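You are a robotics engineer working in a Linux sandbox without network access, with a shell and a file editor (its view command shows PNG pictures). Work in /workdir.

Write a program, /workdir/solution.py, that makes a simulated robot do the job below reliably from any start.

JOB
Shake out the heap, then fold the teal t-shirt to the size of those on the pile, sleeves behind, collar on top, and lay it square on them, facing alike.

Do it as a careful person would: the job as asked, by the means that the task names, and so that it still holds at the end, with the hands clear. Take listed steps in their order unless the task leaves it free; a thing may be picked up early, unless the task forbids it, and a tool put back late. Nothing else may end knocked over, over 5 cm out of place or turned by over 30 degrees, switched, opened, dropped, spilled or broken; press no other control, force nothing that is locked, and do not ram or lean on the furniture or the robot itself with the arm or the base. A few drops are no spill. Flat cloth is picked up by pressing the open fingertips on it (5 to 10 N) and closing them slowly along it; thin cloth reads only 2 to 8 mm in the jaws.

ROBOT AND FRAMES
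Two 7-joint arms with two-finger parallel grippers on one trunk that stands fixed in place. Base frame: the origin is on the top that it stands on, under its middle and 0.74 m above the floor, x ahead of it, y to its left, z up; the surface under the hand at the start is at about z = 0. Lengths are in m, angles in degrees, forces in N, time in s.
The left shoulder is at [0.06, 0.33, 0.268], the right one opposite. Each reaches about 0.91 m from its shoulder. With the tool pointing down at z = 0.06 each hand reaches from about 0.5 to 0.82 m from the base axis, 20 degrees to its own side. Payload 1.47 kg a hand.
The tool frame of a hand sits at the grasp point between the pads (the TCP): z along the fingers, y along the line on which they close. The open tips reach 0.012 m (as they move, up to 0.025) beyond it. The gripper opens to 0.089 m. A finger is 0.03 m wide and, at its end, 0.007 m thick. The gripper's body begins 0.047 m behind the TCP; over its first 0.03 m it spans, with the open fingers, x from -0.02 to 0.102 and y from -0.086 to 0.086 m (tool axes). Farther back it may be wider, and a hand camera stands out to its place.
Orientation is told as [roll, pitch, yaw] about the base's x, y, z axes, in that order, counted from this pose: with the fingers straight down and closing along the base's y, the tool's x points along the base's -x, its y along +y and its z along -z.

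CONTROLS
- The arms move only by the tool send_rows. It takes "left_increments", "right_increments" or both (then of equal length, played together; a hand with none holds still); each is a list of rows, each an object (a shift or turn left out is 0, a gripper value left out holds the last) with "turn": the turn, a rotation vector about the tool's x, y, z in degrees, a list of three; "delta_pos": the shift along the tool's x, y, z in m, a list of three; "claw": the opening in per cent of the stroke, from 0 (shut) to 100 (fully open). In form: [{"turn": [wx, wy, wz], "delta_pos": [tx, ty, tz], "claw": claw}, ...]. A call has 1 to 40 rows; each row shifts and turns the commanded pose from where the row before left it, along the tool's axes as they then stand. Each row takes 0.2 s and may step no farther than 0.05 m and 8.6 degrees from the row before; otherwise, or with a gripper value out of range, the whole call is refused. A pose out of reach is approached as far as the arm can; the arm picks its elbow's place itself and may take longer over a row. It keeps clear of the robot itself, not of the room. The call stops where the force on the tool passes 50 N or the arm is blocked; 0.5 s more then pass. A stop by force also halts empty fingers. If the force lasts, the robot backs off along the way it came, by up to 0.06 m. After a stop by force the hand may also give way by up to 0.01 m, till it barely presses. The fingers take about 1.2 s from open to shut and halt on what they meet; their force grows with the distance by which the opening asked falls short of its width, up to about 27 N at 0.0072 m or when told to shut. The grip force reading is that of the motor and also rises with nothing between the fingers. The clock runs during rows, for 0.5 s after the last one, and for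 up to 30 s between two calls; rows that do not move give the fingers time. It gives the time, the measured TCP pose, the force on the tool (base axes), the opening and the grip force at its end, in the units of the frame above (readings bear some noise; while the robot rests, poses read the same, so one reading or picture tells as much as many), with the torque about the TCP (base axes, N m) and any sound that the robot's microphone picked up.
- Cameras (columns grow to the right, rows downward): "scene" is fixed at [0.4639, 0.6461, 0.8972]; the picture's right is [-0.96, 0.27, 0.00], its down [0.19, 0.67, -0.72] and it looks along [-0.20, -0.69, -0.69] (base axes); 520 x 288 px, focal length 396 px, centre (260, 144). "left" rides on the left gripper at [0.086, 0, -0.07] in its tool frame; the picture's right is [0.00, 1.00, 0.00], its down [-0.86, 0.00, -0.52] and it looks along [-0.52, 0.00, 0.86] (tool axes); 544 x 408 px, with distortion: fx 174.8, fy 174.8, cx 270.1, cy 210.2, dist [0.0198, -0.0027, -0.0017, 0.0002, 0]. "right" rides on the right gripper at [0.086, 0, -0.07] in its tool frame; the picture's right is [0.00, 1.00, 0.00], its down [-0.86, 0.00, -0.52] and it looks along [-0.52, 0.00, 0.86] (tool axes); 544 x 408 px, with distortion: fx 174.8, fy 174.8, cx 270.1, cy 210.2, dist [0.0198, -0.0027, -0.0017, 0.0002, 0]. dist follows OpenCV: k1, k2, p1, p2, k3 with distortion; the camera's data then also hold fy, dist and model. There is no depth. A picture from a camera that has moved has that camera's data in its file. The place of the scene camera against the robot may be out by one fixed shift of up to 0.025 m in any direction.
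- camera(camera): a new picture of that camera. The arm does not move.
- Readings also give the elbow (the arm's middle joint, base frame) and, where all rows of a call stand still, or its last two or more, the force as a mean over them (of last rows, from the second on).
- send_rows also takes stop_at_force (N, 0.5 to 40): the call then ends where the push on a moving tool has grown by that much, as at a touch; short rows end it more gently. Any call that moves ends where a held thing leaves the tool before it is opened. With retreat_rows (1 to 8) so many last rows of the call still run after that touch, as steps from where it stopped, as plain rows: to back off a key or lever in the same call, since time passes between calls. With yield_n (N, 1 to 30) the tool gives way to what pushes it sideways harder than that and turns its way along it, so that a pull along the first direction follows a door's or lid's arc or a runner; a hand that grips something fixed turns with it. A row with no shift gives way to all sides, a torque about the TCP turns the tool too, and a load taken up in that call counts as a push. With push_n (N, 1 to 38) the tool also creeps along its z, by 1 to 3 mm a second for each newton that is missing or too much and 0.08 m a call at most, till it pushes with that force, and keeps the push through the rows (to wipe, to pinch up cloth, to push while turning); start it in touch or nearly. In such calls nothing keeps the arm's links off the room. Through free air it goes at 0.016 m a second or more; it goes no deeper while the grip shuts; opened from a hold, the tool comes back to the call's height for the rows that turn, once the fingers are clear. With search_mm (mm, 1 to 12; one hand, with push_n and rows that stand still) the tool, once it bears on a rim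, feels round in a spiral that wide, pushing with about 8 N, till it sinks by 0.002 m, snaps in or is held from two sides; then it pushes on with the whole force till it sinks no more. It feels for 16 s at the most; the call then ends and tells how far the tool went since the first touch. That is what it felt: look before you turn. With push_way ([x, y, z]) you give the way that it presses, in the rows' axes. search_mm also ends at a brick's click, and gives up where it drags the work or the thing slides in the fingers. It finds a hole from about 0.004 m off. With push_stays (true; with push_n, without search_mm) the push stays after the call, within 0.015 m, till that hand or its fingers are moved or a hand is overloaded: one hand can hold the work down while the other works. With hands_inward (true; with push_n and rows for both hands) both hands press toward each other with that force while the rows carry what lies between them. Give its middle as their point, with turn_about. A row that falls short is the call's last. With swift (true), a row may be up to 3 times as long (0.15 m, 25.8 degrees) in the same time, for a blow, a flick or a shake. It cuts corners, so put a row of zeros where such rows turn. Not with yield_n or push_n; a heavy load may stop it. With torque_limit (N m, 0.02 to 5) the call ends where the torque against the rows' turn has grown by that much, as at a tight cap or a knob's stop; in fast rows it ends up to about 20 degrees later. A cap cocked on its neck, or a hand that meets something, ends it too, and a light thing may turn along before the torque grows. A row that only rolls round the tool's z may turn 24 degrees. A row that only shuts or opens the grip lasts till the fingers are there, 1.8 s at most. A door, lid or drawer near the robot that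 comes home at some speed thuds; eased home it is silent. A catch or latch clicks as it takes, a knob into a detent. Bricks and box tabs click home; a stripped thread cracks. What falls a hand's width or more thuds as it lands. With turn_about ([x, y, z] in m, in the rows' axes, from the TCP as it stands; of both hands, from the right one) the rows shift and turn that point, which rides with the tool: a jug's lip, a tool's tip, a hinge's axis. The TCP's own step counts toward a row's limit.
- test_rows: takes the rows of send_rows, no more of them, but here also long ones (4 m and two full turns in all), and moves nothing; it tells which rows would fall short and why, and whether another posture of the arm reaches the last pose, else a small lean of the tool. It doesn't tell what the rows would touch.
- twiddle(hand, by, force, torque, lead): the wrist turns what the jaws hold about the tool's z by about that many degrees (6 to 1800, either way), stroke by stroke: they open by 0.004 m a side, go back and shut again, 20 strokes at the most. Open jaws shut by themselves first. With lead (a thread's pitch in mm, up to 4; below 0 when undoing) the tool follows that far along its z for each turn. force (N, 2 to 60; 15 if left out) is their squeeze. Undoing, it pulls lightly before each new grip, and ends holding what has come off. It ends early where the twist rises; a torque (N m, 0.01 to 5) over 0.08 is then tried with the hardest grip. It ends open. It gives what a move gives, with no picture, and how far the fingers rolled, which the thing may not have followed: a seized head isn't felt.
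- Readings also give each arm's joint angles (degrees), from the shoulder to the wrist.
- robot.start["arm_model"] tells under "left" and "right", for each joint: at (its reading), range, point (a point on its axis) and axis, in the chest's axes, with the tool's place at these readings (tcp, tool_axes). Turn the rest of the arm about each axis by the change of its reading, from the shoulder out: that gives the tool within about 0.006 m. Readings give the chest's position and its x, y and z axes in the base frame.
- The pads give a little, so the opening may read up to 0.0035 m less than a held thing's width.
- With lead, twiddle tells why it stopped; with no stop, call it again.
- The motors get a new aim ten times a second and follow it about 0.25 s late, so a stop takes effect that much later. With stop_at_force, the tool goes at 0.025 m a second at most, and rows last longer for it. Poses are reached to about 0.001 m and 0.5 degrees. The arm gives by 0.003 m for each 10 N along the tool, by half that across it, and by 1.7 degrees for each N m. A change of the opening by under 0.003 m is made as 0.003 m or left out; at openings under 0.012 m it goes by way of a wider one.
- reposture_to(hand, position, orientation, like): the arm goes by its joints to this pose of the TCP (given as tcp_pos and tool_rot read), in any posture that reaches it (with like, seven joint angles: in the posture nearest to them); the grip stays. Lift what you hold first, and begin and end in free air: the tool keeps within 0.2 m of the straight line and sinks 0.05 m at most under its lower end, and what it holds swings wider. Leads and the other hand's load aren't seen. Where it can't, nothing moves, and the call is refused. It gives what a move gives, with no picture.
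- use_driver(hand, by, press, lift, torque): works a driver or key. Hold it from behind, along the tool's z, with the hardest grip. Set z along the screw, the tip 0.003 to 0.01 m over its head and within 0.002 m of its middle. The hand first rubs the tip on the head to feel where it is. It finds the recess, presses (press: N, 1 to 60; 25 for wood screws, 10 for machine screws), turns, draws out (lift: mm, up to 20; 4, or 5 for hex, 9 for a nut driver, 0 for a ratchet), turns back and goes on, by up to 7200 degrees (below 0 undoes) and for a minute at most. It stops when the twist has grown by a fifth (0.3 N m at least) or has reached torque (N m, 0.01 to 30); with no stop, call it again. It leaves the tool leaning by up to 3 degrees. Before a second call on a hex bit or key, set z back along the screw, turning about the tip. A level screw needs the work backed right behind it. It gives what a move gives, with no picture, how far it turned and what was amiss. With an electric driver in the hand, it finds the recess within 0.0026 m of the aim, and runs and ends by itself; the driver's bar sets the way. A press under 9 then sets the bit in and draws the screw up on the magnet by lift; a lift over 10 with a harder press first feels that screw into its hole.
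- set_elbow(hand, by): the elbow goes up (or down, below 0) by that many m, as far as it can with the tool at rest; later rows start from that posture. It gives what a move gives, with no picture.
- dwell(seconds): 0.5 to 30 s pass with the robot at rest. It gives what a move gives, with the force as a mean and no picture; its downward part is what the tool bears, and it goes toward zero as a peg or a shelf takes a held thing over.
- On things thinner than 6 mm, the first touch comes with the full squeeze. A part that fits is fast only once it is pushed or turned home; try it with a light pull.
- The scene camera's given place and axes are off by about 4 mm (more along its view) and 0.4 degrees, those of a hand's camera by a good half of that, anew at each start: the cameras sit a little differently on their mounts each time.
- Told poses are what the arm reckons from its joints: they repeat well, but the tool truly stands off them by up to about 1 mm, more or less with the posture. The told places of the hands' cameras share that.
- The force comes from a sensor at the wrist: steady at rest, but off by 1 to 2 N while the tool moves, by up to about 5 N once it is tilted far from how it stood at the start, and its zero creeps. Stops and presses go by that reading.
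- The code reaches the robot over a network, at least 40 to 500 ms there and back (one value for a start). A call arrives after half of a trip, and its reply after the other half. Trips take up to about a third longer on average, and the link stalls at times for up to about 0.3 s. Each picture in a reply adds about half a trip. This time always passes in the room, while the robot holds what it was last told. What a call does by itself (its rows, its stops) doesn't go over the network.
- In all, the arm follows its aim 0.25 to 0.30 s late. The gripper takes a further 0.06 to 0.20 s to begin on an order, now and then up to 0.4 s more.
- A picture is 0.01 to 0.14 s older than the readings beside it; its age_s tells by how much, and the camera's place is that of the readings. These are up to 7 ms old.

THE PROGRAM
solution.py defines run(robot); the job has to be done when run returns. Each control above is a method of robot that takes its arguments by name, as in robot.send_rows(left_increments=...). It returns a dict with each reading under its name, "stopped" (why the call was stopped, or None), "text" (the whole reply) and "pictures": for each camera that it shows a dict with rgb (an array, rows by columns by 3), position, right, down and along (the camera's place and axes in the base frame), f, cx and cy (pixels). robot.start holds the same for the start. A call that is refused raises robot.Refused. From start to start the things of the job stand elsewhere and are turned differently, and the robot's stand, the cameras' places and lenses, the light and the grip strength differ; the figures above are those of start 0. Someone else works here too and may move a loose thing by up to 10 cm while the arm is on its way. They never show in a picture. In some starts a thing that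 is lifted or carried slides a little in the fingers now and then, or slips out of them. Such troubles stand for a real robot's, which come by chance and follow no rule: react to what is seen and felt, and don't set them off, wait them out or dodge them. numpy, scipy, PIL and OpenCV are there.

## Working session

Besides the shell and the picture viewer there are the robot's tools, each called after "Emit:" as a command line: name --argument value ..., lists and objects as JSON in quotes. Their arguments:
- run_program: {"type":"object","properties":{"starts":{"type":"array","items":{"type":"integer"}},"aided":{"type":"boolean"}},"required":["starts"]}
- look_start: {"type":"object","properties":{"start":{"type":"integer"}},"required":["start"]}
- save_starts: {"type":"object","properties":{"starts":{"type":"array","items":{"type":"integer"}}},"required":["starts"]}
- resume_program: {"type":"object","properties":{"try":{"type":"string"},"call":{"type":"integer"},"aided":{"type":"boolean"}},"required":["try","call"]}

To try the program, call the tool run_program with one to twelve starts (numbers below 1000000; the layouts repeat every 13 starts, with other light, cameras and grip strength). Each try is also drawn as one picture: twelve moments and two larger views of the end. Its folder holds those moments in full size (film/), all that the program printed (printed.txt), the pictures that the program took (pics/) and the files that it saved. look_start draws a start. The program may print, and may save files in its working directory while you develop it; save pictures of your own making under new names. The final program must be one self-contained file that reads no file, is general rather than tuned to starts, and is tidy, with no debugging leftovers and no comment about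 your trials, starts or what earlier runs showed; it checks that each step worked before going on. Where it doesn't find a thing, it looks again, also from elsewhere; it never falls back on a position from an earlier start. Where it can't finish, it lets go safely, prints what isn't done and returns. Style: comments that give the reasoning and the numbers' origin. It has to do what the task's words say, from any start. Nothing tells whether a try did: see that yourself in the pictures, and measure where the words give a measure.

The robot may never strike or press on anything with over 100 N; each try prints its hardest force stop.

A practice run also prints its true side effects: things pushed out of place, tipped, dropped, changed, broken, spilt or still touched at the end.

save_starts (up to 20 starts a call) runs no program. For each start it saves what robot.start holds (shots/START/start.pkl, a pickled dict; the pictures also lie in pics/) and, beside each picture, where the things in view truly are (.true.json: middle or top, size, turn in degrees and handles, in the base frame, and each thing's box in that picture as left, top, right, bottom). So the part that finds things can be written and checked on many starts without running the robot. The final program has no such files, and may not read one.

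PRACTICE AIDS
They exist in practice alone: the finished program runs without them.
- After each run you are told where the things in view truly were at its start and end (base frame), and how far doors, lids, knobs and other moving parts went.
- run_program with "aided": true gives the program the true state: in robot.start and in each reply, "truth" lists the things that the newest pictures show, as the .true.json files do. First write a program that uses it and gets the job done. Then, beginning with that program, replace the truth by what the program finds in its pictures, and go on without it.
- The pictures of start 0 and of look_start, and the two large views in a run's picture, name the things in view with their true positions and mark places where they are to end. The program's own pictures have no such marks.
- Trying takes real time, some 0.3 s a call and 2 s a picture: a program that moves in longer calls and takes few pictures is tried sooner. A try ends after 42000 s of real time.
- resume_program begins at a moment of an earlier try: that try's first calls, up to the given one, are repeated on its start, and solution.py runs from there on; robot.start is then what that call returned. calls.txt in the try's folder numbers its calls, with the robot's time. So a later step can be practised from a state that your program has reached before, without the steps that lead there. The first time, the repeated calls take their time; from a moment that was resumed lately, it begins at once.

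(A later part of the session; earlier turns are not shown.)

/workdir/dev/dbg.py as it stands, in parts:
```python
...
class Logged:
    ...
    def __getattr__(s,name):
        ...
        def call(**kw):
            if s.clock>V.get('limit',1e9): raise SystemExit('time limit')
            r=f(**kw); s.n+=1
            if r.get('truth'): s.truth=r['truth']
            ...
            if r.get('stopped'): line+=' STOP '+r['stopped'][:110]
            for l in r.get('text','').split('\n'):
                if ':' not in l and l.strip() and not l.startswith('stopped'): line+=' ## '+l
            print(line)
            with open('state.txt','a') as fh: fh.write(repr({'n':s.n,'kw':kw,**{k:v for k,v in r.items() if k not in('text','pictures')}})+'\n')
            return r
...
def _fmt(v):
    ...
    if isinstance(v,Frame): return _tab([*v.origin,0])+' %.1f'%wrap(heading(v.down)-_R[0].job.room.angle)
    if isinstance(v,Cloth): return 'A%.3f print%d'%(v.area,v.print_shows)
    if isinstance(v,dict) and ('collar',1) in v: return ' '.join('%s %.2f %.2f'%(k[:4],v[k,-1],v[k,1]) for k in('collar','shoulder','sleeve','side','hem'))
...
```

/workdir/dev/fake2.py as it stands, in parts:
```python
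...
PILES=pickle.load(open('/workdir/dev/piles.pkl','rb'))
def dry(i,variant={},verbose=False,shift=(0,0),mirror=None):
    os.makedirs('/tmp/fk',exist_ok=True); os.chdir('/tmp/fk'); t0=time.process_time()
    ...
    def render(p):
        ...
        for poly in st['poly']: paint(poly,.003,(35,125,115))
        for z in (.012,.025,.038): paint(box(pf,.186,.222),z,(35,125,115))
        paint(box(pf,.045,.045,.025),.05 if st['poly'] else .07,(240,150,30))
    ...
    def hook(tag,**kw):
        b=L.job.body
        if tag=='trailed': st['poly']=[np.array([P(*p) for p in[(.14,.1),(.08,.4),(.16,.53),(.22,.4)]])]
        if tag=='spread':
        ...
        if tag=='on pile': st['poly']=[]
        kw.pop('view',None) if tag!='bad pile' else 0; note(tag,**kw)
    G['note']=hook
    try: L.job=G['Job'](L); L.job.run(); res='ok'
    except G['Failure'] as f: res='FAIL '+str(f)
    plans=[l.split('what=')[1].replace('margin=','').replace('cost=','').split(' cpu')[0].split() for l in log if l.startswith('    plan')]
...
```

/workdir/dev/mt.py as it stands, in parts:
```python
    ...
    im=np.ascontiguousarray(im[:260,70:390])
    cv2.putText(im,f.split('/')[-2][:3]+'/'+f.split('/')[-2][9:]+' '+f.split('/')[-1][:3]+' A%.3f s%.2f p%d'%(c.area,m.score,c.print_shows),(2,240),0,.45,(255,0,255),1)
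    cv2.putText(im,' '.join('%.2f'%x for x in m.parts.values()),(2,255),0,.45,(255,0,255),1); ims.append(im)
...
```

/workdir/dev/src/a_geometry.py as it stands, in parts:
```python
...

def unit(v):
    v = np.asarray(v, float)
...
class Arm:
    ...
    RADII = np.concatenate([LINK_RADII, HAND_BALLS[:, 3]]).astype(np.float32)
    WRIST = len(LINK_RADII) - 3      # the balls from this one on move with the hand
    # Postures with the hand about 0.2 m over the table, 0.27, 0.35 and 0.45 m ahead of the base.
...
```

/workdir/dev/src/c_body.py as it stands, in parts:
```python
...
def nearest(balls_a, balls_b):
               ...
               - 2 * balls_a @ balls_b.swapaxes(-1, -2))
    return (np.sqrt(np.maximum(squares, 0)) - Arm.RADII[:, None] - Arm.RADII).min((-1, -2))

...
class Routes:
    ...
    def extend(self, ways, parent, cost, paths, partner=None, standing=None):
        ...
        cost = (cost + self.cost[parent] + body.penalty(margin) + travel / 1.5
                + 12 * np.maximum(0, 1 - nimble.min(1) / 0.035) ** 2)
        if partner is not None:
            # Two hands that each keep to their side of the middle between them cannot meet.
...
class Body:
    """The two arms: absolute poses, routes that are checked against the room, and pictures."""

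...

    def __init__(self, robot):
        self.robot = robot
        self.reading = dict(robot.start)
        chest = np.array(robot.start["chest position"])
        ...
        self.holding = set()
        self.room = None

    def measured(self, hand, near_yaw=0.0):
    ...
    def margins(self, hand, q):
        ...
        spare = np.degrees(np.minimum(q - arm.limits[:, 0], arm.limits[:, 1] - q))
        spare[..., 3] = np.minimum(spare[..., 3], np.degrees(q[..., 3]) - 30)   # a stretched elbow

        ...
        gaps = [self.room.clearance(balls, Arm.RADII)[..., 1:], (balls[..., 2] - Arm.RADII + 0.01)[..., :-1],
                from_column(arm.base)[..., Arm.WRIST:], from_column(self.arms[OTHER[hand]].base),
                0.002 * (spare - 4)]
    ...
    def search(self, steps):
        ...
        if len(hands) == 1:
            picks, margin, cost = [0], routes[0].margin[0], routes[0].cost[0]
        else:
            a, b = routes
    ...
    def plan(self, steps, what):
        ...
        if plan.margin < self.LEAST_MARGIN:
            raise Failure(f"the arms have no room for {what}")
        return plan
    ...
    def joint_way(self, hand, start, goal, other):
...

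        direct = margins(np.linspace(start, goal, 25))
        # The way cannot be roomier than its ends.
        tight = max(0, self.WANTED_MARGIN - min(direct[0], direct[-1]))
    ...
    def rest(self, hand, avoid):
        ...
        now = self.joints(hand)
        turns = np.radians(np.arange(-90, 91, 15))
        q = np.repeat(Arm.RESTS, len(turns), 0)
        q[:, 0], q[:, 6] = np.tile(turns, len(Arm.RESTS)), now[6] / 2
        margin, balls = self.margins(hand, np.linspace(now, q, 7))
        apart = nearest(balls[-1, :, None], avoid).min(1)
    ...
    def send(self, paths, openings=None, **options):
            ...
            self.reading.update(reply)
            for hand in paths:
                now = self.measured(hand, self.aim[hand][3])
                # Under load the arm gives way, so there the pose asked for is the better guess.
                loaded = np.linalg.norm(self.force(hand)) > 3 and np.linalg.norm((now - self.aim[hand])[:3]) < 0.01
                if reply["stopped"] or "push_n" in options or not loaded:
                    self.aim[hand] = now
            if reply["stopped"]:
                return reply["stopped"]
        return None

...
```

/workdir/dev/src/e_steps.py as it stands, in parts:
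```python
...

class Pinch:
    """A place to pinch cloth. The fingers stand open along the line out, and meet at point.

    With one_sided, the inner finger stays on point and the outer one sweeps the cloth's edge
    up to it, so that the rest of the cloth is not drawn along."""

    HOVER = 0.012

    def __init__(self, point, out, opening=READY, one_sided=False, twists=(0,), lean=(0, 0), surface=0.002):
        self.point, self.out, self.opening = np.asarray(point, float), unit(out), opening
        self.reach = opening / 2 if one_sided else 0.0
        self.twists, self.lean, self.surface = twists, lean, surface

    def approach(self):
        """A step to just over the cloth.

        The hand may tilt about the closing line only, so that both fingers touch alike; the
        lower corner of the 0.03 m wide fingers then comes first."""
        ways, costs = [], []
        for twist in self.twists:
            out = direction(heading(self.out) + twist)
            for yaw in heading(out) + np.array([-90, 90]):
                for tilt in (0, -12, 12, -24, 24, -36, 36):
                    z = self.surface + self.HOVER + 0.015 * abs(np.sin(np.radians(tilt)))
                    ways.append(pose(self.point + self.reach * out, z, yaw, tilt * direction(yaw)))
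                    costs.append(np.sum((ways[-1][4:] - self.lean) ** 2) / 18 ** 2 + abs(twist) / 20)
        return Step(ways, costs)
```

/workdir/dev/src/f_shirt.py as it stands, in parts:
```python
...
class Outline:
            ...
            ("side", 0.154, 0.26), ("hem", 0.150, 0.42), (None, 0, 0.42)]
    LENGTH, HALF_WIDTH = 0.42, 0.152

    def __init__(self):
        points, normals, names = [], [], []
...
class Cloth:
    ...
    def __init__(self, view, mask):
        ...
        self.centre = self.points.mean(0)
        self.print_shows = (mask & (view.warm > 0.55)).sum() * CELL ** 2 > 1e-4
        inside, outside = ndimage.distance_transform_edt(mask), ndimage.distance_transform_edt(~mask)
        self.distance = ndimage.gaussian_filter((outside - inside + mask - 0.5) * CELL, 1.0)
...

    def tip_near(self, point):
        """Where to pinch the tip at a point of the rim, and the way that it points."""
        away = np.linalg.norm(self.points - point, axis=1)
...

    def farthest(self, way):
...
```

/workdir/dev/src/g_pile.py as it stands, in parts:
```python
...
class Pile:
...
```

View /workdir/dev/m.png

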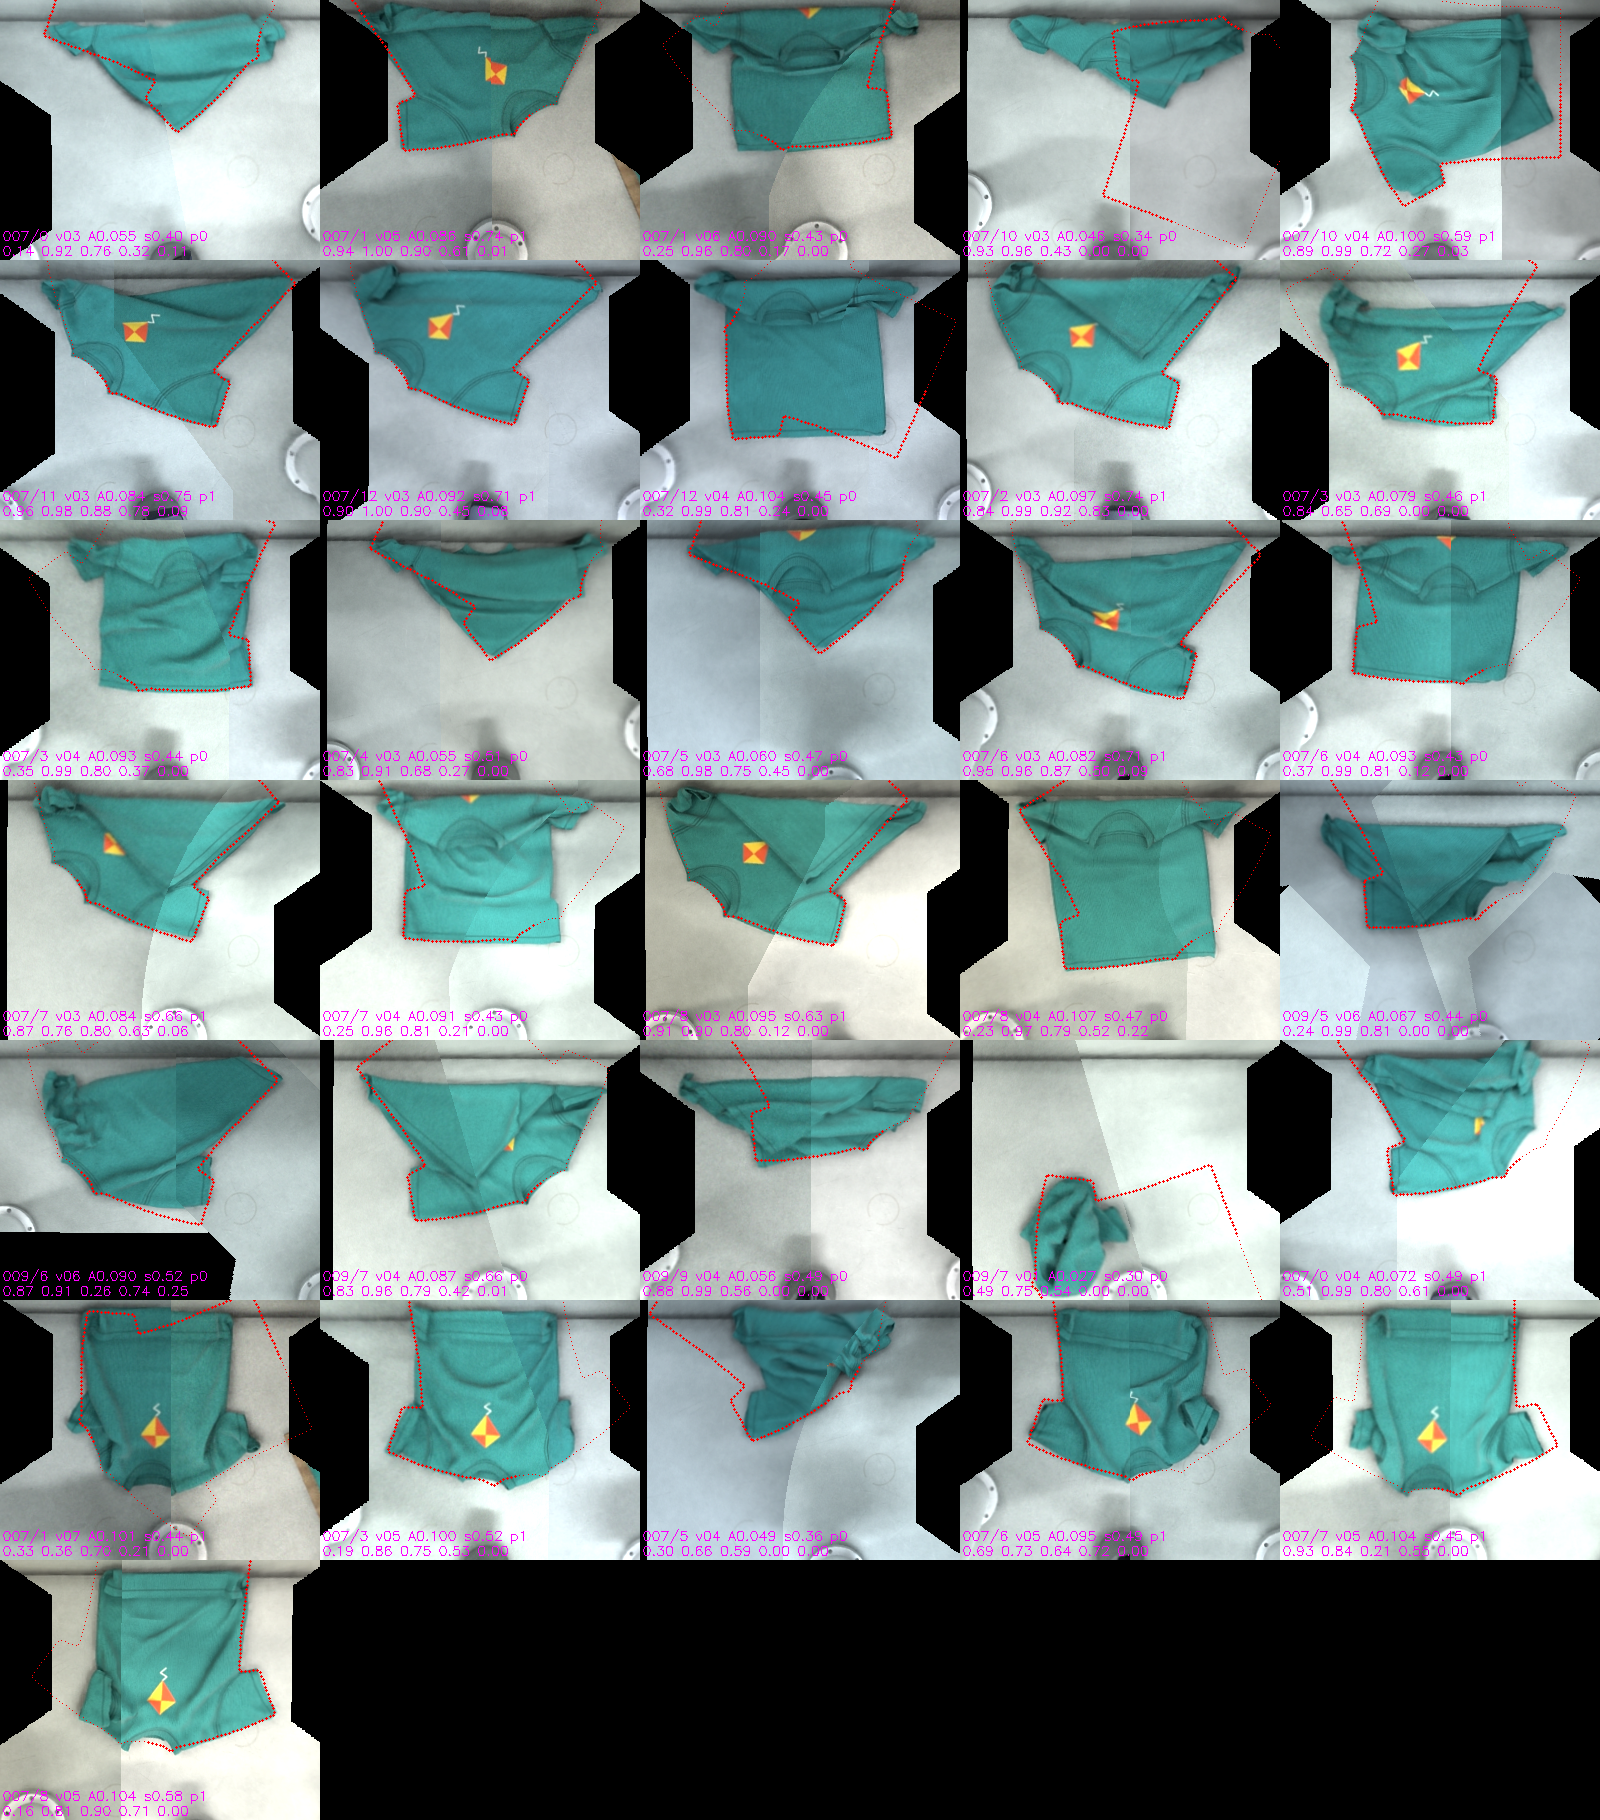

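```bash
cd /workdir/dev; python3 - <<'E'
def sub(p,a,b,n=1):
    s=open(p).read(); assert s.count(a)>=1,(p,a); open(p,'w').write(s.replace(a,b) if n==0 else s.replace(a,b,n))
A='src/a_geometry.py'; C='src/c_body.py'; E='src/e_steps.py'; F='src/f_shirt.py'
sub(A,'''    WRIST = len(LINK_RADII) - 3 ''','''    # The robot keeps its arms farther from each other than their shells need, most at the shoulders.
    WIDE_RADII = RADII + np.repeat(np.float32([0.02, 0.008, 0]), [5, 8, 14])
    WRIST = len(LINK_RADII) - 3 ''')
sub(A,'''def unit(v):''','''class Missed(Failure):
    """A pinch that caught no cloth, and so has left the shirt as it was."""


def unit(v):''')
sub(C,'- Arm.RADII[:, None] - Arm.RADII).min','- Arm.WIDE_RADII[:, None] - Arm.WIDE_RADII).min')
sub(C,'from_column(self.arms[OTHER[hand]].base),','from_column(self.arms[OTHER[hand]].base) - 0.012,')
sub(C,'''            picks, margin, cost = [0], routes[0].margin[0], routes[0].cost[0]
''','''            # An idle arm needs some posture of rest that is clear of the whole route.
            idle = self.rests[OTHER[hands[0]]][1]
            between = np.array([nearest(balls[:, None], idle).min(0).max() for balls in routes[0].balls])
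            between += OTHER[hands[0]] in self.holding
            total = routes[0].cost + self.penalty(between)
            picks = [np.argmin(total)]
            margin, cost = min(routes[0].margin[picks[0]], between[picks[0]]), total.min()
''')
sub(C,'''    def __init__(self, robot):
        self.robot = robot
''','''    def __init__(self, robot, room):
        self.robot, self.room = robot, room
''')
sub(C,'''        self.room = None
''','''        # The postures of rest, turned every way that the room allows, and their balls.
        turns = np.radians(np.arange(-105, 106, 15))
        q = np.repeat(Arm.RESTS, len(turns), 0)
        q[:, 0] = np.tile(turns, len(Arm.RESTS))
        self.rests = {}
        for hand in HANDS:
            margin, balls = self.margins(hand, q)
            self.rests[hand] = q[margin > 0.01], balls[margin > 0.01]
''')
sub(C,'''        turns = np.radians(np.arange(-90, 91, 15))
        q = np.repeat(Arm.RESTS, len(turns), 0)
        q[:, 0], q[:, 6] = np.tile(turns, len(Arm.RESTS)), now[6] / 2
''','''        q = np.vstack([self.rests[hand][0], self.rests[hand][0] + [0, 0, 0, 0, 0, 0, now[6] / 2]])
''')
sub(C,'''        direct = margins(np.linspace(start, goal, 25))
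''','''        if nearest(self.arms[hand].balls(goal), other) < self.LEAST_MARGIN:
            return None
        direct = margins(np.linspace(start, goal, 25))
''')
sub(C,'''                + 12 * np.maximum(0, 1 - nimble.min(1) / 0.035) ** 2)
''','''                + 12 * np.maximum(0, 1 - nimble.min(1) / 0.035) ** 2 + 4 * (q[..., 5].min(1) < 0))
''')
sub(C,'''            for hand in paths:
                now = self.measured(hand, self.aim[hand][3])
                # Under load the arm gives way, so there the pose asked for is the better guess.
                loaded = np.linalg.norm(self.force(hand)) > 3 and np.linalg.norm((now - self.aim[hand])[:3]) < 0.01
                if reply["stopped"] or "push_n" in options or not loaded:
                    self.aim[hand] = now
            if reply["stopped"]:
                return reply["stopped"]
''','''            stopped = reply["stopped"]
            for hand in paths:
                now = self.measured(hand, self.aim[hand][3])
                short = np.linalg.norm((now - self.aim[hand])[:3])
                if short > 0.02 and "push_n" not in options:
                    stopped = stopped or f"the {hand} hand fell short of its goal"
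                # Under load the arm gives way, so there the pose asked for is the better guess.
                if stopped or "push_n" in options or short > 0.01 or np.linalg.norm(self.force(hand)) < 3:
                    self.aim[hand] = now
            if stopped:
                return stopped
''')
s=open(E).read(); a=s.index('class Pinch:')
open(E,'w').write(s[:a]+'''class Pinch:
    """A place to pinch cloth. The fingers stand open along the line out, around middle.

    They meet at point. With one_sided, that is where the inner finger stands, and the outer one
    sweeps the cloth's edge up to it, so that the rest of the cloth is not drawn along."""

    HOVER = 0.007

    def __init__(self, middle, out, opening=0.034, one_sided=False, twists=(0,), lean=(0, 0), surface=0.003):
        self.middle, self.out, self.opening = np.asarray(middle, float), unit(out), opening
        self.reach = opening / 2 if one_sided else 0.0
        self.point = self.middle - self.reach * self.out
        self.twists, self.lean, self.surface = twists, lean, surface

    def approach(self):
        """A step to just over the cloth.

        The hand may tilt about the closing line only, so that both fingers touch alike; their
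        lower corners, 0.012 m from the middle, then come first."""
        ways, costs = [], []
        for twist in self.twists:
            for yaw in heading(self.out) + twist + np.array([-90, 90]):
                for tilt in (0, -12, 12, -24, 24, -36, 36):
                    z = self.surface + self.HOVER + 0.012 * abs(np.sin(np.radians(tilt)))
                    ways.append(pose(self.middle, z, yaw, tilt * direction(yaw)))
                    costs.append(np.sum((ways[-1][4:] - self.lean) ** 2) / 18 ** 2 + abs(twist) / 20)
        return Step(ways, costs)
''')
sub(F,'''    def tip_near(self, point):
        """Where to pinch the tip at a point of the rim, and the way that it points."""
        away = np.linalg.norm(self.points - point, axis=1)
        grasp = self.points[away < 0.028].mean(0)
        return grasp, unit(grasp - self.points[away < 0.07].mean(0))
''','''    def tip_near(self, point, inset):
        """Where to pinch the tip at a point of the rim, and the way that it points. The place
        lies inset within the rim, if the tip is wide enough, so that both fingers stand on cloth."""
        away = np.linalg.norm(self.points - point, axis=1)
        fit = np.minimum(-self.distance[self.mask], inset) - 0.2 * away - (away > away.min() + 2 * inset)
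        return self.points[np.argmax(fit)], unit(point - self.points[away < away.min() + 0.07].mean(0))
''')
sub(F,'''        self.print_shows = (mask & (view.warm > 0.55)).sum() * CELL ** 2 > 1e-4
''','''        coloured = view.xy[mask & (view.warm > 0.5)]
        self.print = coloured.mean(0) if len(coloured) * CELL ** 2 > 4e-5 else None
''')
sub(F,'''    LENGTH, HALF_WIDTH = 0.42, 0.152
''','''    LENGTH, HALF_WIDTH = 0.42, 0.152
    PRINT = 0.135        # y of the print on the chest
''')
E
sed -i 's/c.print_shows/c.print is not None/' mt.py
cat > src/h_job.py <<'E'


# ---------------------------------------------------------------- the job

SIDES = {"left": -1, "right": 1}           # which way each hand lies along the table
ANY_TWIST = (0, -30, 30, -60, 60, 90)
V = dict(press=7, close=6, end=0.085, fold_across=True, hem_hands=2, hem_across=True, hem_rise=0.09,
         carry="fold", bite=0.035, taper=0.03, rise=0.07)


def note(*args, **more):
    pass


class Worker:
    """Looking, taking and letting go: what all steps of the job are made of."""

    def __init__(self, robot):
        self.room = find_room([robot.start["pictures"][h] for h in HANDS])
        self.body = Body(robot, self.room)
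        self.eyes = Eyes(self.body)
        self.misses = 0

    def spot(self, depth, run, z):
        return above(self.room.place(depth, run), z)

    def area(self, depths, runs):
        return np.array([self.room.place(d, r) for d in np.linspace(*depths, 5) for r in np.linspace(*runs, 7)])

    def look(self, areas, roam=0.09, centre=None):
        """Pictures of an area for each hand, from at most roam beside its middle (or centre)."""
        shifts = roam * np.array([a * self.room.ahead + b * self.room.left for a in (-1, 0, 1) for b in (-1, 0, 1)])
        steps = {h: [self.eyes.viewpoints(h, points, shifts + (points.mean(0) if centre is None else centre))]
                 for h, points in areas.items()}
        self.body.begin(self.body.plan(steps, "a look"))
        return [self.eyes.shot(h) for h in areas]

    def halves(self, attempt):
        """The table's halves, to be looked at from another place at each attempt."""
        depths = [(0.1, 0.55), (0.02, 0.35), (0.25, 0.6)][attempt]
        return {"left": self.area(depths, (0.1, 0.55)), "right": self.area(depths, (0.62, 1.08))}

    def find_shirt(self, areas=None):
        """The shirt as it lies. Where it is not seen whole, the free hands look from elsewhere."""
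        areas = areas or {"left": self.area((0.02, 0.45), (0.1, 0.45)), "right": self.area((0.02, 0.45), (0.35, 0.7))}
        for attempt in range(3):
            view = TopView(self.room, self.look({h: a for h, a in areas.items() if h not in self.body.holding}))
            parts = [mask for mask, wood in view.cloth_parts(self.room.pile.outside(view.xy) < 0.012) if wood < 0.2]
            areas = self.halves(attempt)
            if parts:
                cloth = Cloth(view, parts[0])
                around = ndimage.binary_dilation(cloth.mask, iterations=3) & ~cloth.mask
                note("view", view=view, cloth=cloth, seen=view.seen[around].mean())
                if view.seen[around].mean() > (0.6 if self.body.holding else 0.96) or attempt == 2:
                    return cloth
                some = cloth.points[::len(cloth.points) // 30]
                areas = {h: some + 0.08 * (1 + attempt) * side * -self.room.left for h, side in SIDES.items()}
        raise Failure("the shirt was not found")

    def find_pile(self):
        """Measures the pile from above, searching the table for it where need be."""
        corners = self.room.pile.corners() if self.room.pile else None
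        for attempt in range(3):
            if corners is None:
                view = TopView(self.room, self.look(self.halves(attempt)), 0.04)
                on_wood = [mask for mask, wood in view.cloth_parts() if wood > 0.2]
                if not on_wood:
                    continue
                corners = cv2.boxPoints(cv2.minAreaRect(view.xy[on_wood[0]].astype(np.float32)))
            try:
                self.room.pile = Pile(self.room, [self.look_down_on(corners), self.look_down_on(corners, 0.12)])
                note("pile", pile=self.room.pile)
                return self.room.pile
            except Failure as failure:
                note("no pile", why=failure)
                corners = None
        raise Failure("the pile was not found")

    def handiest(self, point):
        """The hand that has point nearest to the middle of its reach."""
        return min(HANDS, key=lambda h: abs(np.linalg.norm(point - self.body.arms[h].base) - 0.4))

    def look_down_on(self, corners, aside=0.0):
        """A picture of a rectangle from straight above, or of its middle from a little aside."""
        middle = corners.mean(0)
        rim = np.vstack(np.linspace(corners, np.roll(corners, 1, 0), 4)) - middle
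        points = middle + np.vstack([rim * scale for scale in ((0.4, 0.7) if aside else (1.1, 1.2, 1.3))])
        centre = middle + aside * unit(self.room.place(0.15, self.room.LENGTH / 2) - middle)
        return self.look({self.handiest(middle): points}, 0.025, centre)[0]

    def inset(self):
        """How far within an edge to pinch: half the opening and a little, more after a miss."""
        return 0.021 + 0.004 * (self.misses % 3)

    def take(self, plan, pinches):
        """Goes to the pinches with which plan begins, presses with 7 N and closes the fingers slowly."""
        body = self.body
        body.begin(plan)
        body.go(plan.legs[:1], {h: p.opening for h, p in pinches.items()})
        # Four rows pass till the fingers bear on the cloth. Rows that stand still would each wait
        # for the fingers, so the hand rubs to and fro by a millimetre.
        shut = np.concatenate([np.zeros(3), np.linspace(0, 1, V["close"] + 1), np.ones(2)])
        rub = 0.0006 * (-1) ** np.arange(len(shut))
        paths = {}
        for hand, pinch in pinches.items():
            closing = pose_axes(body.aim[hand])[:2, 1]
            inward = -closing * np.sign(closing @ pinch.out)
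            paths[hand] = np.tile(body.aim[hand], (len(shut), 1))
            paths[hand][:, :2] += np.outer(shut * pinch.reach, inward) + np.outer(rub, across(inward))
            body.taken_at[hand] = body.aim[hand]
        body.holding |= set(pinches)
        body.send(paths, {h: p.opening * (1 - shut) for h, p in pinches.items()}, push_n=V["press"])
        if any(body.gap(h) > 0.008 for h in pinches):
            body.grip({h: 0 for h in pinches})
        self.check_hold(Missed)
        self.misses = 0

    def check_hold(self, failure=Failure):
        # Empty jaws read 0, and a single sheet pinched double 1.6 mm.
        for hand in self.body.holding:
            if self.body.gap(hand) < 0.0006:
                raise failure(f"the {hand} hand holds no cloth")

    def carry(self, legs, **options):
        self.body.go(legs, **options)
        self.check_hold()

    def release(self, hands=HANDS):
        """Opens the hands that hold, and draws them back out of the cloth and up."""
        body, steps = self.body, {}
        for hand in sorted(body.holding & set(hands)):
            back = body.aim[hand][:3] - 0.03 * pose_axes(body.aim[hand])[:, 2]
            shifts = leans(0.03, 0.06)
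            steps[hand] = [Step([[back, above(back[:2] + shift, max(back[2], CLEAR))] for shift in shifts],
                                20 * np.linalg.norm(shifts, axis=1))]
        if steps:
            body.grip({h: READY for h in steps})
            body.holding -= set(steps)
            body.move(body.search(steps).legs)

    def let_go(self):
        """Lowers whatever is held onto the free part of the table, and opens the hands."""
        body = self.body
        self.release([h for h in HANDS if body.gap(h) < 0.0006])
        raised = [h for h in HANDS if h in body.holding and body.aim[h][2] > 0.12]
        for depth in (0.18, 0.28) if raised else ():
            plan = body.search({h: [through([self.spot(depth, np.clip(self.room.run(body.aim[h]), 0.2, 0.58), 0.08)],
                                            0, range(-120, 121, 60), LOW_LEANS, 0.1)] for h in raised})
            if plan.margin >= body.LEAST_MARGIN:
                body.begin(plan)
                body.move(plan.legs)
                break
        self.release()

    def first_with_room(self, options, what, enough=0.008):
        """The first of options (pairs of a label and steps) that leaves enough room, or else the
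        cheapest; gives its label and plan."""
        found = []
        for label, steps in options:
            plan = self.body.search(steps)
            note("plan", what=what, margin=plan.margin, cost=plan.cost)
            if plan.margin >= enough:
                return label, plan
            if plan.margin >= self.body.LEAST_MARGIN:
                found.append((label, plan))
        if not found:
            raise Failure(f"the arms have no room for {what}")
        return min(found, key=lambda f: f[1].cost)


class Job(Worker):
    """Shakes the shirt out, lays it flat on its face, folds it, and turns it over onto the pile.

    Each stage is given the shirt as it lies, checks that the stage before has worked, does its
    part, and returns the next stage."""

    # ---- shaking out

    def middle_run(self):
        """Where the shirt is worked on: between the arms, as far as the pile allows."""
        between = np.mean([self.room.run(arm.base) for arm in self.body.arms.values()])
        return np.clip(min(between, self.room.run(self.room.pile.corners()).min() - 0.25), 0.33, 0.47)

    def hang(self, cloth, tips):
        """The left hand lifts the shirt by one of tips, shakes it, and trails it along the table."""
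        middle = self.middle_run()

        def option(tip, beyond):
            grasp, out = cloth.tip_near(tip, self.inset())
            pinch = Pinch(grasp, across(out), READY, twists=ANY_TWIST, surface=0.006)
            twists = (-90, 0, 90)
            # The shirt is 0.5 m long from corner to corner.
            top = self.spot(0.17, middle + beyond, 0.5)
            way = [[self.spot(0.17, middle, 0.42)], [top], [top - [0, 0, 0.11], top], [self.spot(0.16, middle - 0.05, 0.27)]]
            first = above(0.7 * grasp + 0.3 * self.room.place(0.17, middle), 0.22)
            return pinch, {"left": [pinch.approach(), through([first], 0, (-50, 0, 50), HIGH_LEANS, 0.3)]
                           + [Step([part]) if len(part) == 2 else through(part, 0, twists, HIGH_LEANS, 0.2) for part in way]
                           + [through([self.spot(0.15, middle - 0.29, 0.03)], 0, twists, LOW_LEANS, 0.5)]}

        pinch, plan = self.first_with_room((option(tip, beyond) for tip in tips for beyond in (0.2, 0.14)),
                                           "lifting the shirt")
        self.take(plan, {"left": pinch})
        self.carry(plan.legs[1:4], speed=0.35)
        self.shake(plan.legs[4], 3)
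        note("hung")
        self.carry(plan.legs[5:], speed=0.3)
        note("trailed")

    def shake(self, leg, times):
        """Plays a leg of two poses, there and back, swiftly and several times."""
        stopped = self.body.send({h: stroke[[0, 1] * times + [1]] for h, stroke in leg.items()}, swift=True)
        if stopped:
            raise Failure(stopped)
        self.check_hold()

    def shake_out(self, cloth):
        """Hangs the shirt from one end after another, and spreads it between the last two.

        What trails farthest behind the hand is a sleeve or a corner of the hem. Spread between a
        sleeve and the opposite corner, the shirt shows its collar and one whole side."""
        # Tips at the wall are those that were held last time.
        tips = sorted(cloth.sharpest(), key=lambda tip: self.room.depth(tip) < 0.14)
        for _ in range(4):
            if not self.body.holding:
                self.hang(cloth, tips)
            middle = self.middle_run()
            cloth = self.find_shirt({"right": self.area((0.03, 0.3), (middle - 0.09, middle + 0.23))})
            tips = [cloth.farthest(-self.room.left)]
            # From a true end it trails 0.37 m or more.
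            length = np.linalg.norm(tips[0] - self.body.aim["left"][:2])
            note("length", length=length)
            if length > 0.36:
                grasp, out = cloth.tip_near(tips[0], self.inset())
                try:
                    return self.spread({"right": Pinch(grasp, across(out), twists=ANY_TWIST, surface=0.005)}, 0.47, 0.29)
                except Missed:
                    self.misses += 1
                    self.release(["right"])
            else:
                tips = sorted(cloth.sharpest(), key=self.room.run, reverse=True)
                tips = [tip for tip in cloth.sharpest() if self.room.run(tip) > self.room.run(tips[0]) - 0.05] + tips
                self.release()
        raise Failure("the shirt stays tangled")

    def spread(self, pinches, widest, hanging, flaps=None):
        """Both hands lift the shirt, pull it taut (widest apart at most), shake it and lay it down
        toward the wall, which turns it over. hanging is its length below the hands.

        A hand named in flaps holds that far beyond the crease that is wanted at the wall, and
        comes back by as much at the end."""
        body, room, middle = self.body, self.room, self.middle_run()
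        held = {h: pinches[h].point if h in pinches else body.aim[h][:2] for h in HANDS}
        flaps = {"left": 0.0, "right": 0.0, **(flaps or {})}
        width = min(widest, np.linalg.norm(held["left"] - held["right"]))
        turn, twists = wrap(heading(room.left) - heading(held["left"] - held["right"])), (-35, 0, 35)
        end = V["end"] if any(flaps.values()) else 0.06

        def place(hand, depth, width, z):
            return self.spot(depth, middle + SIDES[hand] * width / 2, z + flaps[hand])

        def laying(hand, depth, width):
            top, flap = place(hand, depth, width, hanging + 0.06), flaps[hand]
            # The hands go a little farther than they sink, which draws the cloth smooth.
            touch, half = min(hanging - 0.09, depth - end - 0.04), 0.11
            last = [place(hand, end + flap / 4, width, 0.012), place(hand, end + 1.25 * flap, width, 0.008 - 0.9 * flap)]
            return [Step([[top]]), Step([[place(hand, depth - 0.06, width, hanging + 0.04), top]]),
                    through([place(hand, end + z + 0.015, width, z) for z in (touch, half)], turn, twists, HIGH_LEANS, 0.5),
                    through(last[:1], turn, (-20, 0, 20), LOW_LEANS, 4), Step([last[1:]])]

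        def lifting(hand, depth):
            top = place(hand, depth, width, hanging + 0.06)
            return [pinches[hand].approach() if hand in pinches else STAY,
                    through([above(0.6 * held[hand] + 0.4 * top[:2], 0.2)], 0.4 * turn, twists, HIGH_LEANS, 0.3),
                    through([top], turn, twists, HIGH_LEANS, 0.3)] + laying(hand, depth, max(width, widest - 0.04))

        # The hanging shirt has to stay in front of an arm that stands between the hands.
        limit = min(room.depth(arm.base) - 0.085 + (abs(room.run(arm.base) - middle) > 0.2) for arm in body.arms.values())
        depths = min(limit, end + hanging + 0.01) - np.array([0, 0.025, 0.055, 0.1])
        depth, plan = self.first_with_room(((d, {h: lifting(h, d) for h in HANDS}) for d in depths),
                                           "spreading the shirt", 0.005)
        self.take(plan, pinches)
        self.carry(plan.legs[1:3], speed=0.3)
        for apart in np.arange(widest, width + 0.005, -0.03):
            plan = body.search({h: [Step([[place(h, depth, apart, hanging + 0.06)]])] for h in HANDS})
            if plan.margin >= body.LEAST_MARGIN:
                body.move(plan.legs, speed=0.025, stop_at_force=2.5)
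                break
        width = np.linalg.norm((body.aim["left"] - body.aim["right"])[:2]) - 0.015
        note("stretched", width=width, photos=len(pinches) == 2)
        _, plan = self.first_with_room(((w, {h: laying(h, depth, w) for h in HANDS}) for w in (width, width - 0.03)),
                                       "laying the shirt down", body.LEAST_MARGIN)
        body.go(plan.legs[:1])
        self.shake(plan.legs[1], 2)
        self.carry(plan.legs[2:], speed=0.18)
        note("spread", photos=len(pinches) == 2)
        self.release()

    # ---- laying it flat

    def flatten(self, cloth):
        """Takes the shirt, however it lies, one step nearer to lying flat on its face.

        Hung from one shoulder and the hem's corner below it, the shirt has no part that could
        droop, so it is laid down flat, turned over, with the held sleeve on top. If it lay face
        up, that is also the fold of its first side."""
        match = cloth.match()
        frame, side = match.frame, match.side
        note("match", cloth=cloth, match=match)
        face_up = cloth.print is not None and np.linalg.norm(frame.local(cloth.print) - [0, OUTLINE.PRINT]) < 0.05
        clear = match.score > 0.48 and match.parts["collar"] > 0.75 and cloth.print is None
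        self.turnings += 1
        if not (cloth.area > 0.062 and (clear or face_up and match.score > 0.42)) or self.turnings > 4:
            self.turnings = 0
            self.shake_out(cloth)
            return self.flatten
        # While the print is yet to be seen, the sleeve must not come to cover it.
        x, out = self.room.pile.width / 2 if face_up else 0.112, side * frame.side
        shoulder = cloth.edge(frame.at(side * x, OUTLINE.top_edge(x)), -frame.down, 0.025) + (self.inset() + 0.003) * frame.down
        corner = cloth.tip_near(cloth.farthest(unit(frame.down + 0.7 * out)), self.inset())[0]
        at_hem = "left" if self.room.run(corner) < self.room.run(shoulder) else "right"
        self.spread({at_hem: Pinch(corner, out, twists=ANY_TWIST, surface=0.005),
                     OTHER[at_hem]: Pinch(shoulder, out, twists=(0, -20, 20))},
                    0.37, 0.23 + x, {at_hem: 0.04} if face_up else None)
        return self.fold_side if face_up else self.flatten

    # ---- folding

    def folding(self, pinch, goal, rise, height):
        """Steps that take a pinched edge over to goal. The fingers end up pointing back along the
        flap, so that its edge is left turned over."""
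        back = unit(pinch.point - goal)
        points = arc(above(pinch.point, 0.003), above(goal, height), rise)
        return [pinch.approach(), through(points[:3], 0, (0, -15, 15), pitches(back, range(-20, 61, 20), (-20, 0, 20)), 1, 30 * back),
                through(points[3:], 0, (0, -15, 15), pitches(back, range(-60, 76, 15), (-40, -20, 0, 20, 40)), 3,
                        45 * back - np.asarray(pinch.lean))]

    def fold_over(self, options, what, enough=1):
        """Makes one of some folds; each maps hands to the arguments of folding."""
        pinches, plan = self.first_with_room((({h: fold[0] for h, fold in option.items()},
                                               {h: self.folding(*fold) for h, fold in option.items()})
                                              for option in options), what, enough)
        self.take(plan, pinches)
        self.carry(plan.legs[1:], speed=0.15)
        note("folded " + what, photos=True)
        self.release()

    def fold_side(self, cloth):
        """Folds the second side onto the back, by its cuff and its corner of the hem."""
        match = cloth.match()
        frame, side = match.frame, match.side
        note("match", cloth=cloth, match=match)
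        if cloth.print is not None or match.score < 0.45 or cloth.area < 0.085:
            return self.flatten(cloth)
        out = side * frame.side
        x, y = frame.local(cloth.points).T
        levels = np.arange(0.07, 0.37, 0.03)
        first = np.polyfit(levels, [(side * x[np.abs(y - level) < 0.015]).min(initial=0) for level in levels], 1)
        note("first crease", top=np.polyval(first, 0.04), hem=np.polyval(first, 0.4))
        cuff = cloth.tip_near(cloth.points[np.argmax(side * x - 0.3 * y - (y > 0.27))], self.inset())[0]
        corner = cloth.tip_near(cloth.farthest(unit(frame.down + 0.7 * out)), self.inset())[0]
        folds = []
        for middle, rise in ((cuff, V["rise"]), (corner, 0.025)):
            if V["fold_across"]:
                pinch = Pinch(middle, out, one_sided=True, twists=(0, -20, 20))
            else:
                pinch = Pinch(middle, frame.down, twists=(0, -20, 20), lean=-20 * out)
            far, along = frame.local(pinch.point)
            # The creases run together a little toward the hem, which must not show at the end.
            crease = np.polyval(first, along) + self.room.pile.width + V["taper"] * (0.25 - along / OUTLINE.LENGTH)
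            folds.append((pinch, frame.at(2 * side * (crease + 0.003) - far, along), rise, 0.015))
        folds.sort(key=lambda fold: self.room.run(fold[1]))
        try:
            self.fold_over([dict(zip(HANDS, folds))], "a side")
        except Failure:
            if self.body.holding:
                raise
            for fold in sorted(folds, key=lambda fold: fold[2]):
                self.fold_over([{h: fold} for h in HANDS], "a side")
        return self.fold_hem

    def measure(self, cloth):
        """Frame, width and length of the shirt with both its sides folded."""
        middle, along, width, length = rectangle(cloth.points)
        if abs(along @ self.down) < 0.7:
            along, width, length = across(along), length, width
        self.down = along * np.sign(along @ self.down)
        note("measure", width=width, length=length, fill=cloth.area / width / length)
        return Frame(middle - self.down * length / 2, self.down), width, length

    def fold_hem(self, cloth):
        """Folds the hem up over the back."""
        frame, width, length = self.measure(cloth)
        if width > 0.26 or length < 0.36:
            return self.flatten(cloth)
        x, y = frame.local(cloth.points).T
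        band = x[(y > length - 0.06) & (y < length - 0.03)]
        centre, half = (band.min() + band.max()) / 2, np.ptp(band) / 2

        def fold(x, wide):
            middle = cloth.edge(frame.at(x, length), frame.down) - self.inset() * frame.down
            if V["hem_across"]:
                pinch = Pinch(middle, frame.down, one_sided=True, twists=(0, -20, 20), surface=0.005)
            else:
                pinch = Pinch(middle, frame.side, wide, twists=(0, -20, 20), surface=0.005)
            # The bend itself takes up about 0.01 m of cloth.
            return pinch, frame.at(x, 2 * self.room.pile.length + 0.01 - frame.local(pinch.point)[1]), V["hem_rise"], 0.022

        if V["hem_hands"] == 2:
            pair = [fold(centre + side * (half - 0.02), 0.03) for side in (-1, 1)]
            try:
                self.fold_over([dict(zip(HANDS, pair)), dict(zip(HANDS, pair[::-1]))], "the hem")
                return self.stack
            except Failure:
                if self.body.holding:
                    raise
        self.fold_over([{h: fold(centre, 0.055)} for h in HANDS], "the hem")
        return self.stack

    # ---- onto the pile

    def stack(self, cloth):
        """Lifts the packet by one edge and lays it on the pile so that it turns over."""
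        frame, width, length = self.measure(cloth)
        if length > 0.36:
            return self.fold_hem(cloth)
        pile, bite = self.find_pile(), V["bite"]
        top = pile.top + 0.008

        def to(points, z, turn, way, weight, liked=0):
            return through([above(p, z) for p in points], turn, (0,), pitches(way, range(-45, 46, 15), (-8, 0, 8)),
                           weight, liked * way)

        def option(hand, out, size, onward):
            """out leads from the packet's middle to the edge that is held, onward from the pile's."""
            edge = cloth.edge(frame.at(0, length / 2) + size / 2 * out, out)
            opening = bite + (0.012 if self.misses % 2 == 0 else -0.008)
            pinch = Pinch(edge + (opening / 2 - bite) * out, out, opening, one_sided=True, surface=0.012)
            hanging, turn = size - bite, wrap(heading(-onward) - heading(out))
            end = pile.middle + (size / 2 - bite) * onward
            high = top + hanging + 0.05
            start, over = pinch.point - 0.5 * hanging * out, end - (hanging + 0.02) * onward
            # The way to the pile leads round the arm's own base.
            base = self.body.arms[hand].base
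            away = np.linspace(start, over, 5)[1:-1] - base
            via = base + away * np.maximum(1, 0.25 / np.linalg.norm(away, axis=1))[:, None]
            return (hand, pinch), {hand: [
                pinch.approach(), to([pinch.point - 0.3 * hanging * out], 0.5 * hanging, 0, out, 0.5),
                to([start], high, 0, out, 0.5), to(via[:2], high, turn / 2, direction(heading(out) + turn / 2), 0.5),
                to([via[2], over], high, turn, -onward, 0.5),
                to([end - (hanging + 0.01) * onward], high - 0.045, turn, -onward, 0.5),
                to([end], top + 0.02, turn, -onward, 3, V.get("pitch", 30))]}

        edges = ([(frame.down, length, pile.frame.down)] if V["carry"] == "fold" else
                 [(side * frame.side, width, -side * pile.frame.side) for side in (-1, 1)])
        try:
            (hand, pinch), plan = self.first_with_room((option(h, *e) for e in edges for h in HANDS), "carrying the folded shirt", 1)
        except Failure:
            edges = [(frame.down, length, pile.frame.down)] + [(side * frame.side, width, -side * pile.frame.side) for side in (-1, 1)]
            (hand, pinch), plan = self.first_with_room((option(h, *e) for e in edges for h in HANDS), "carrying the folded shirt", 1)
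        self.take(plan, {hand: pinch})
        note("packet pinched", photos=True)
        self.carry(plan.legs[1:3], speed=0.15)
        note("packet up", photos=True)
        self.carry(plan.legs[3:5], speed=0.2, rest=3)
        note("over pile", photos=True)
        self.carry(plan.legs[5:], speed=0.1)
        note("on pile", photos=True)
        self.release()
        note("end", view=TopView(self.room, [self.look_down_on(self.room.pile.corners())], 0.06))

    def run(self):
        self.turnings = 0
        self.body.grip({h: READY for h in HANDS})
        self.find_pile()
        stage = self.flatten
        for _ in range(30):
            try:
                stage = stage(self.find_shirt())
                if stage is None:
                    return
            except Missed as failure:
                note("MISSED", why=failure)
                self.misses += 1
                self.let_go()
            except Failure as failure:
                note("FAILED", why=failure)
                self.turnings += 2
                self.let_go()
                stage = self.flatten
E
python3 - <<'E'
p='/workdir/dev/src/h_job.py'; s=open(p).read()
s=s.replace("""        out = side * frame.side
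        x, y = frame.local(cloth.points).T
        levels""","""        out, self.down = side * frame.side, frame.down
        x, y = frame.local(cloth.points).T
        levels""")
open(p,'w').write(s)
p='/workdir/dev/dbg.py'; s=open(p).read()
s=s.replace("v.print_shows)","v.print is not None)")
s=s.replace("    if isinstance(v,Cloth)","    if isinstance(v,Match): return _fmt(v.frame)+' side%d s%.2f '%(v.side,v.score)+' '.join('%.2f'%x for x in v.parts.values())\n    if isinstance(v,Cloth)")
s=s.replace("""            for l in r.get('text','').split('\\n'):
                if ':' not in l and l.strip() and not l.startswith('stopped'): line+=' ## '+l
""","""            for k in r:
                if 'joints allow' not in k and not k.startswith(('left_','right_','chest','stopped')) and k not in('text','pictures','clock','truth'): line+=' ## %s: %s'%(k[:50],str(r[k])[:70])
""")
s=s.replace("            r=f(**kw); s.n+=1","""            try: r=f(**kw)
            except s.Refused as e: print('REFUSED',name,str(e)[:150]); raise
            s.n+=1""")
open(p,'w').write(s)
p='/workdir/dev/fake2.py'; s=open(p).read()
a=s.index("        if tag=='trailed'"); b=s.index("        kw.pop('view'")
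s=s[:a]+'''        mid=L.job.middle_run() if L.job.room.pile else 0
        if tag=='trailed': st['poly']=[np.array([P(p[0],p[1]+mid-.39) for p in[(.14,.1),(.08,.4),(.16,.53),(.22,.4)]])]; st['n']=0; st['print']=None
        if tag=='spread':
            m=mirror or (1 if i%2 else -1); a,e=(b.aim[h][:2] for h in (('left','right') if m==1 else ('right','left')))
            st['n']+=1; up=(st['n']+face)%2
            if st['n']==1:
                A,E=np.array([-.225*m,.11]),np.array([.14*m,.405]); f=F([0,0],[0,1]); ang=G['heading'](e-a)-G['heading'](f.at(*E)-f.at(*A)); f=F([0,0],d(90+ang)); f=F((a+e)/2-f.at(*(A+E)/2),f.down)
                pts=np.vstack([H[:11]*[m,1],(H[:7]*[-m,1])[::-1]])
            else:
                dn=-room.left*m; f=F(a-.046*dn-.094*room.ahead,dn); pts=full.copy(); pts[:,0]=m*np.maximum(m*pts[:,0],-.094)
            st['poly']=[f.at(*pts.T)]; st['f']=f; st['print']=f.at(0,.135) if up else None
        if tag=='folded a side': st['poly']=[st['f'].at(np.clip(full[:,0],-.094,.09),full[:,1])]
        if tag=='folded the hem': st['poly']=[st['f'].at(np.clip(full[:,0],-.094,.09),np.minimum(full[:,1],.225))]
        if tag=='on pile': st['poly']=[]
        if tag=='FAILED': raise SystemExit(str(kw['why']))
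'''+s[b:]
s=s.replace("mirror=None):","mirror=int(os.environ.get('M',0)),face=int(os.environ.get('FACE',0))):")
s=s.replace("        for z in (.012","        if st.get('print') is not None: paint(box(F(st['print'],[1,0]),.04,.04),.003,(240,150,30))\n        for z in (.012")
s=s.replace("except G['Failure'] as f","except (G['Failure'],SystemExit) as f")
open(p,'w').write(s)
E
sed -i "s/b=G\['Body'\](r); b.room=G\['Room'\](R\[i\]\['corner'\],R\[i\]\['angle'\]);/b=G['Body'](r,G['Room'](R[i]['corner'],R[i]['angle']));/" st.py
time M=1 W=330 ./all.sh
```

```text
0 ok t 147.7 rep 36 cpu 11 lift:23/5 spre:27/15 layi:21/9 spre:17/16 layi:17/6 side:10/21 hem:-48/181 hem:2/26 carr:-1766/3964 carr:24/10
1 ok t 154.3 rep 36 cpu 11 lift:30/8 spre:-13/125 spre:16/8 layi:16/6 spre:19/21 layi:25/3 side:29/11 hem:2/32 hem:-18/287 carr:24/8 carr:13/11
2 ok t 145.3 rep 34 cpu 11 lift:22/8 spre:9/16 layi:9/12 spre:17/14 layi:29/6 side:4/20 hem:-40/177 hem:-13/138 hem:29/3 hem:30/4 carr:-120/789 carr:24/8
3 ok t 139.8 rep 33 cpu 11 lift:11/17 spre:15/17 layi:26/9 spre:13/13 layi:13/7 side:11/17 hem:-3/147 hem:-11/135 hem:23/5 hem:30/4 carr:-223/984 carr:20/7
4 ok t 149.0 rep 37 cpu 12 lift:22/5 spre:16/15 layi:12/10 spre:16/17 layi:2/6 side:13/24 hem:-46/183 hem:3/29 carr:-1446/2685 carr:-63/190 carr:-1446/2685 carr:-63/190 carr:-902/2732 carr:24/7 carr:-283/992 carr:-56/175
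5 ok t 173.6 rep 50 cpu 16 lift:25/11 spre:3/26 spre:3/26 spre:3/27 spre:3/26 layi:3/19 spre:24/14 layi:24/4 side:19/13 hem:5/24 hem:-10/145 carr:-53/168 carr:-7/228 carr:-53/168 carr:-7/228 carr:25/12 carr:-48/420 carr:15/20 carr:25/7
6 ok t 139.3 rep 33 cpu 11 lift:15/10 spre:17/21 layi:17/12 spre:13/17 layi:13/7 side:6/25 hem:-28/166 hem:-16/144 hem:23/6 hem:30/4 carr:-1302/4144 carr:23/5
7 ok t 162.9 rep 47 cpu 15 lift:25/11 spre:4/17 spre:4/17 spre:4/17 spre:4/17 layi:4/14 spre:25/17 layi:23/3 side:11/19 hem:5/25 hem:-11/143 carr:28/8 carr:20/9
8 ok t 139.9 rep 32 cpu 11 lift:30/6 spre:24/13 layi:24/7 spre:17/12 layi:30/5 side:21/15 hem:-28/158 hem:-4/134 hem:29/4 hem:20/4 carr:18/8 carr:22/8
9 ok t 140.9 rep 32 cpu 11 lift:20/10 spre:19/27 layi:19/19 spre:13/16 layi:13/7 side:9/24 hem:-38/173 hem:-15/144 hem:23/5 hem:30/4 carr:11/14 carr:19/7
10 ok t 142.3 rep 35 cpu 11 lift:14/11 spre:16/17 layi:21/10 spre:13/13 layi:13/6 side:12/18 hem:-3/147 hem:-8/132 hem:26/5 hem:30/4 carr:-56/487 carr:22/6
11 ok t 164.2 rep 42 cpu 12 lift:17/11 spre:16/19 layi:28/13 spre:14/19 layi:15/7 side:16/25 hem:-42/182 hem:-6/137 hem:30/3 hem:11/10 carr:-1424/3468 carr:17/14
12 ok t 146.3 rep 33 cpu 11 lift:22/11 spre:7/24 layi:7/17 spre:13/15 layi:13/7 side:3/20 hem:-6/161 hem:-13/134 hem:23/5 hem:25/4 carr:11/15 carr:26/5
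real	1m23.665s
user	2m31.034s
sys	0m3.362s
```

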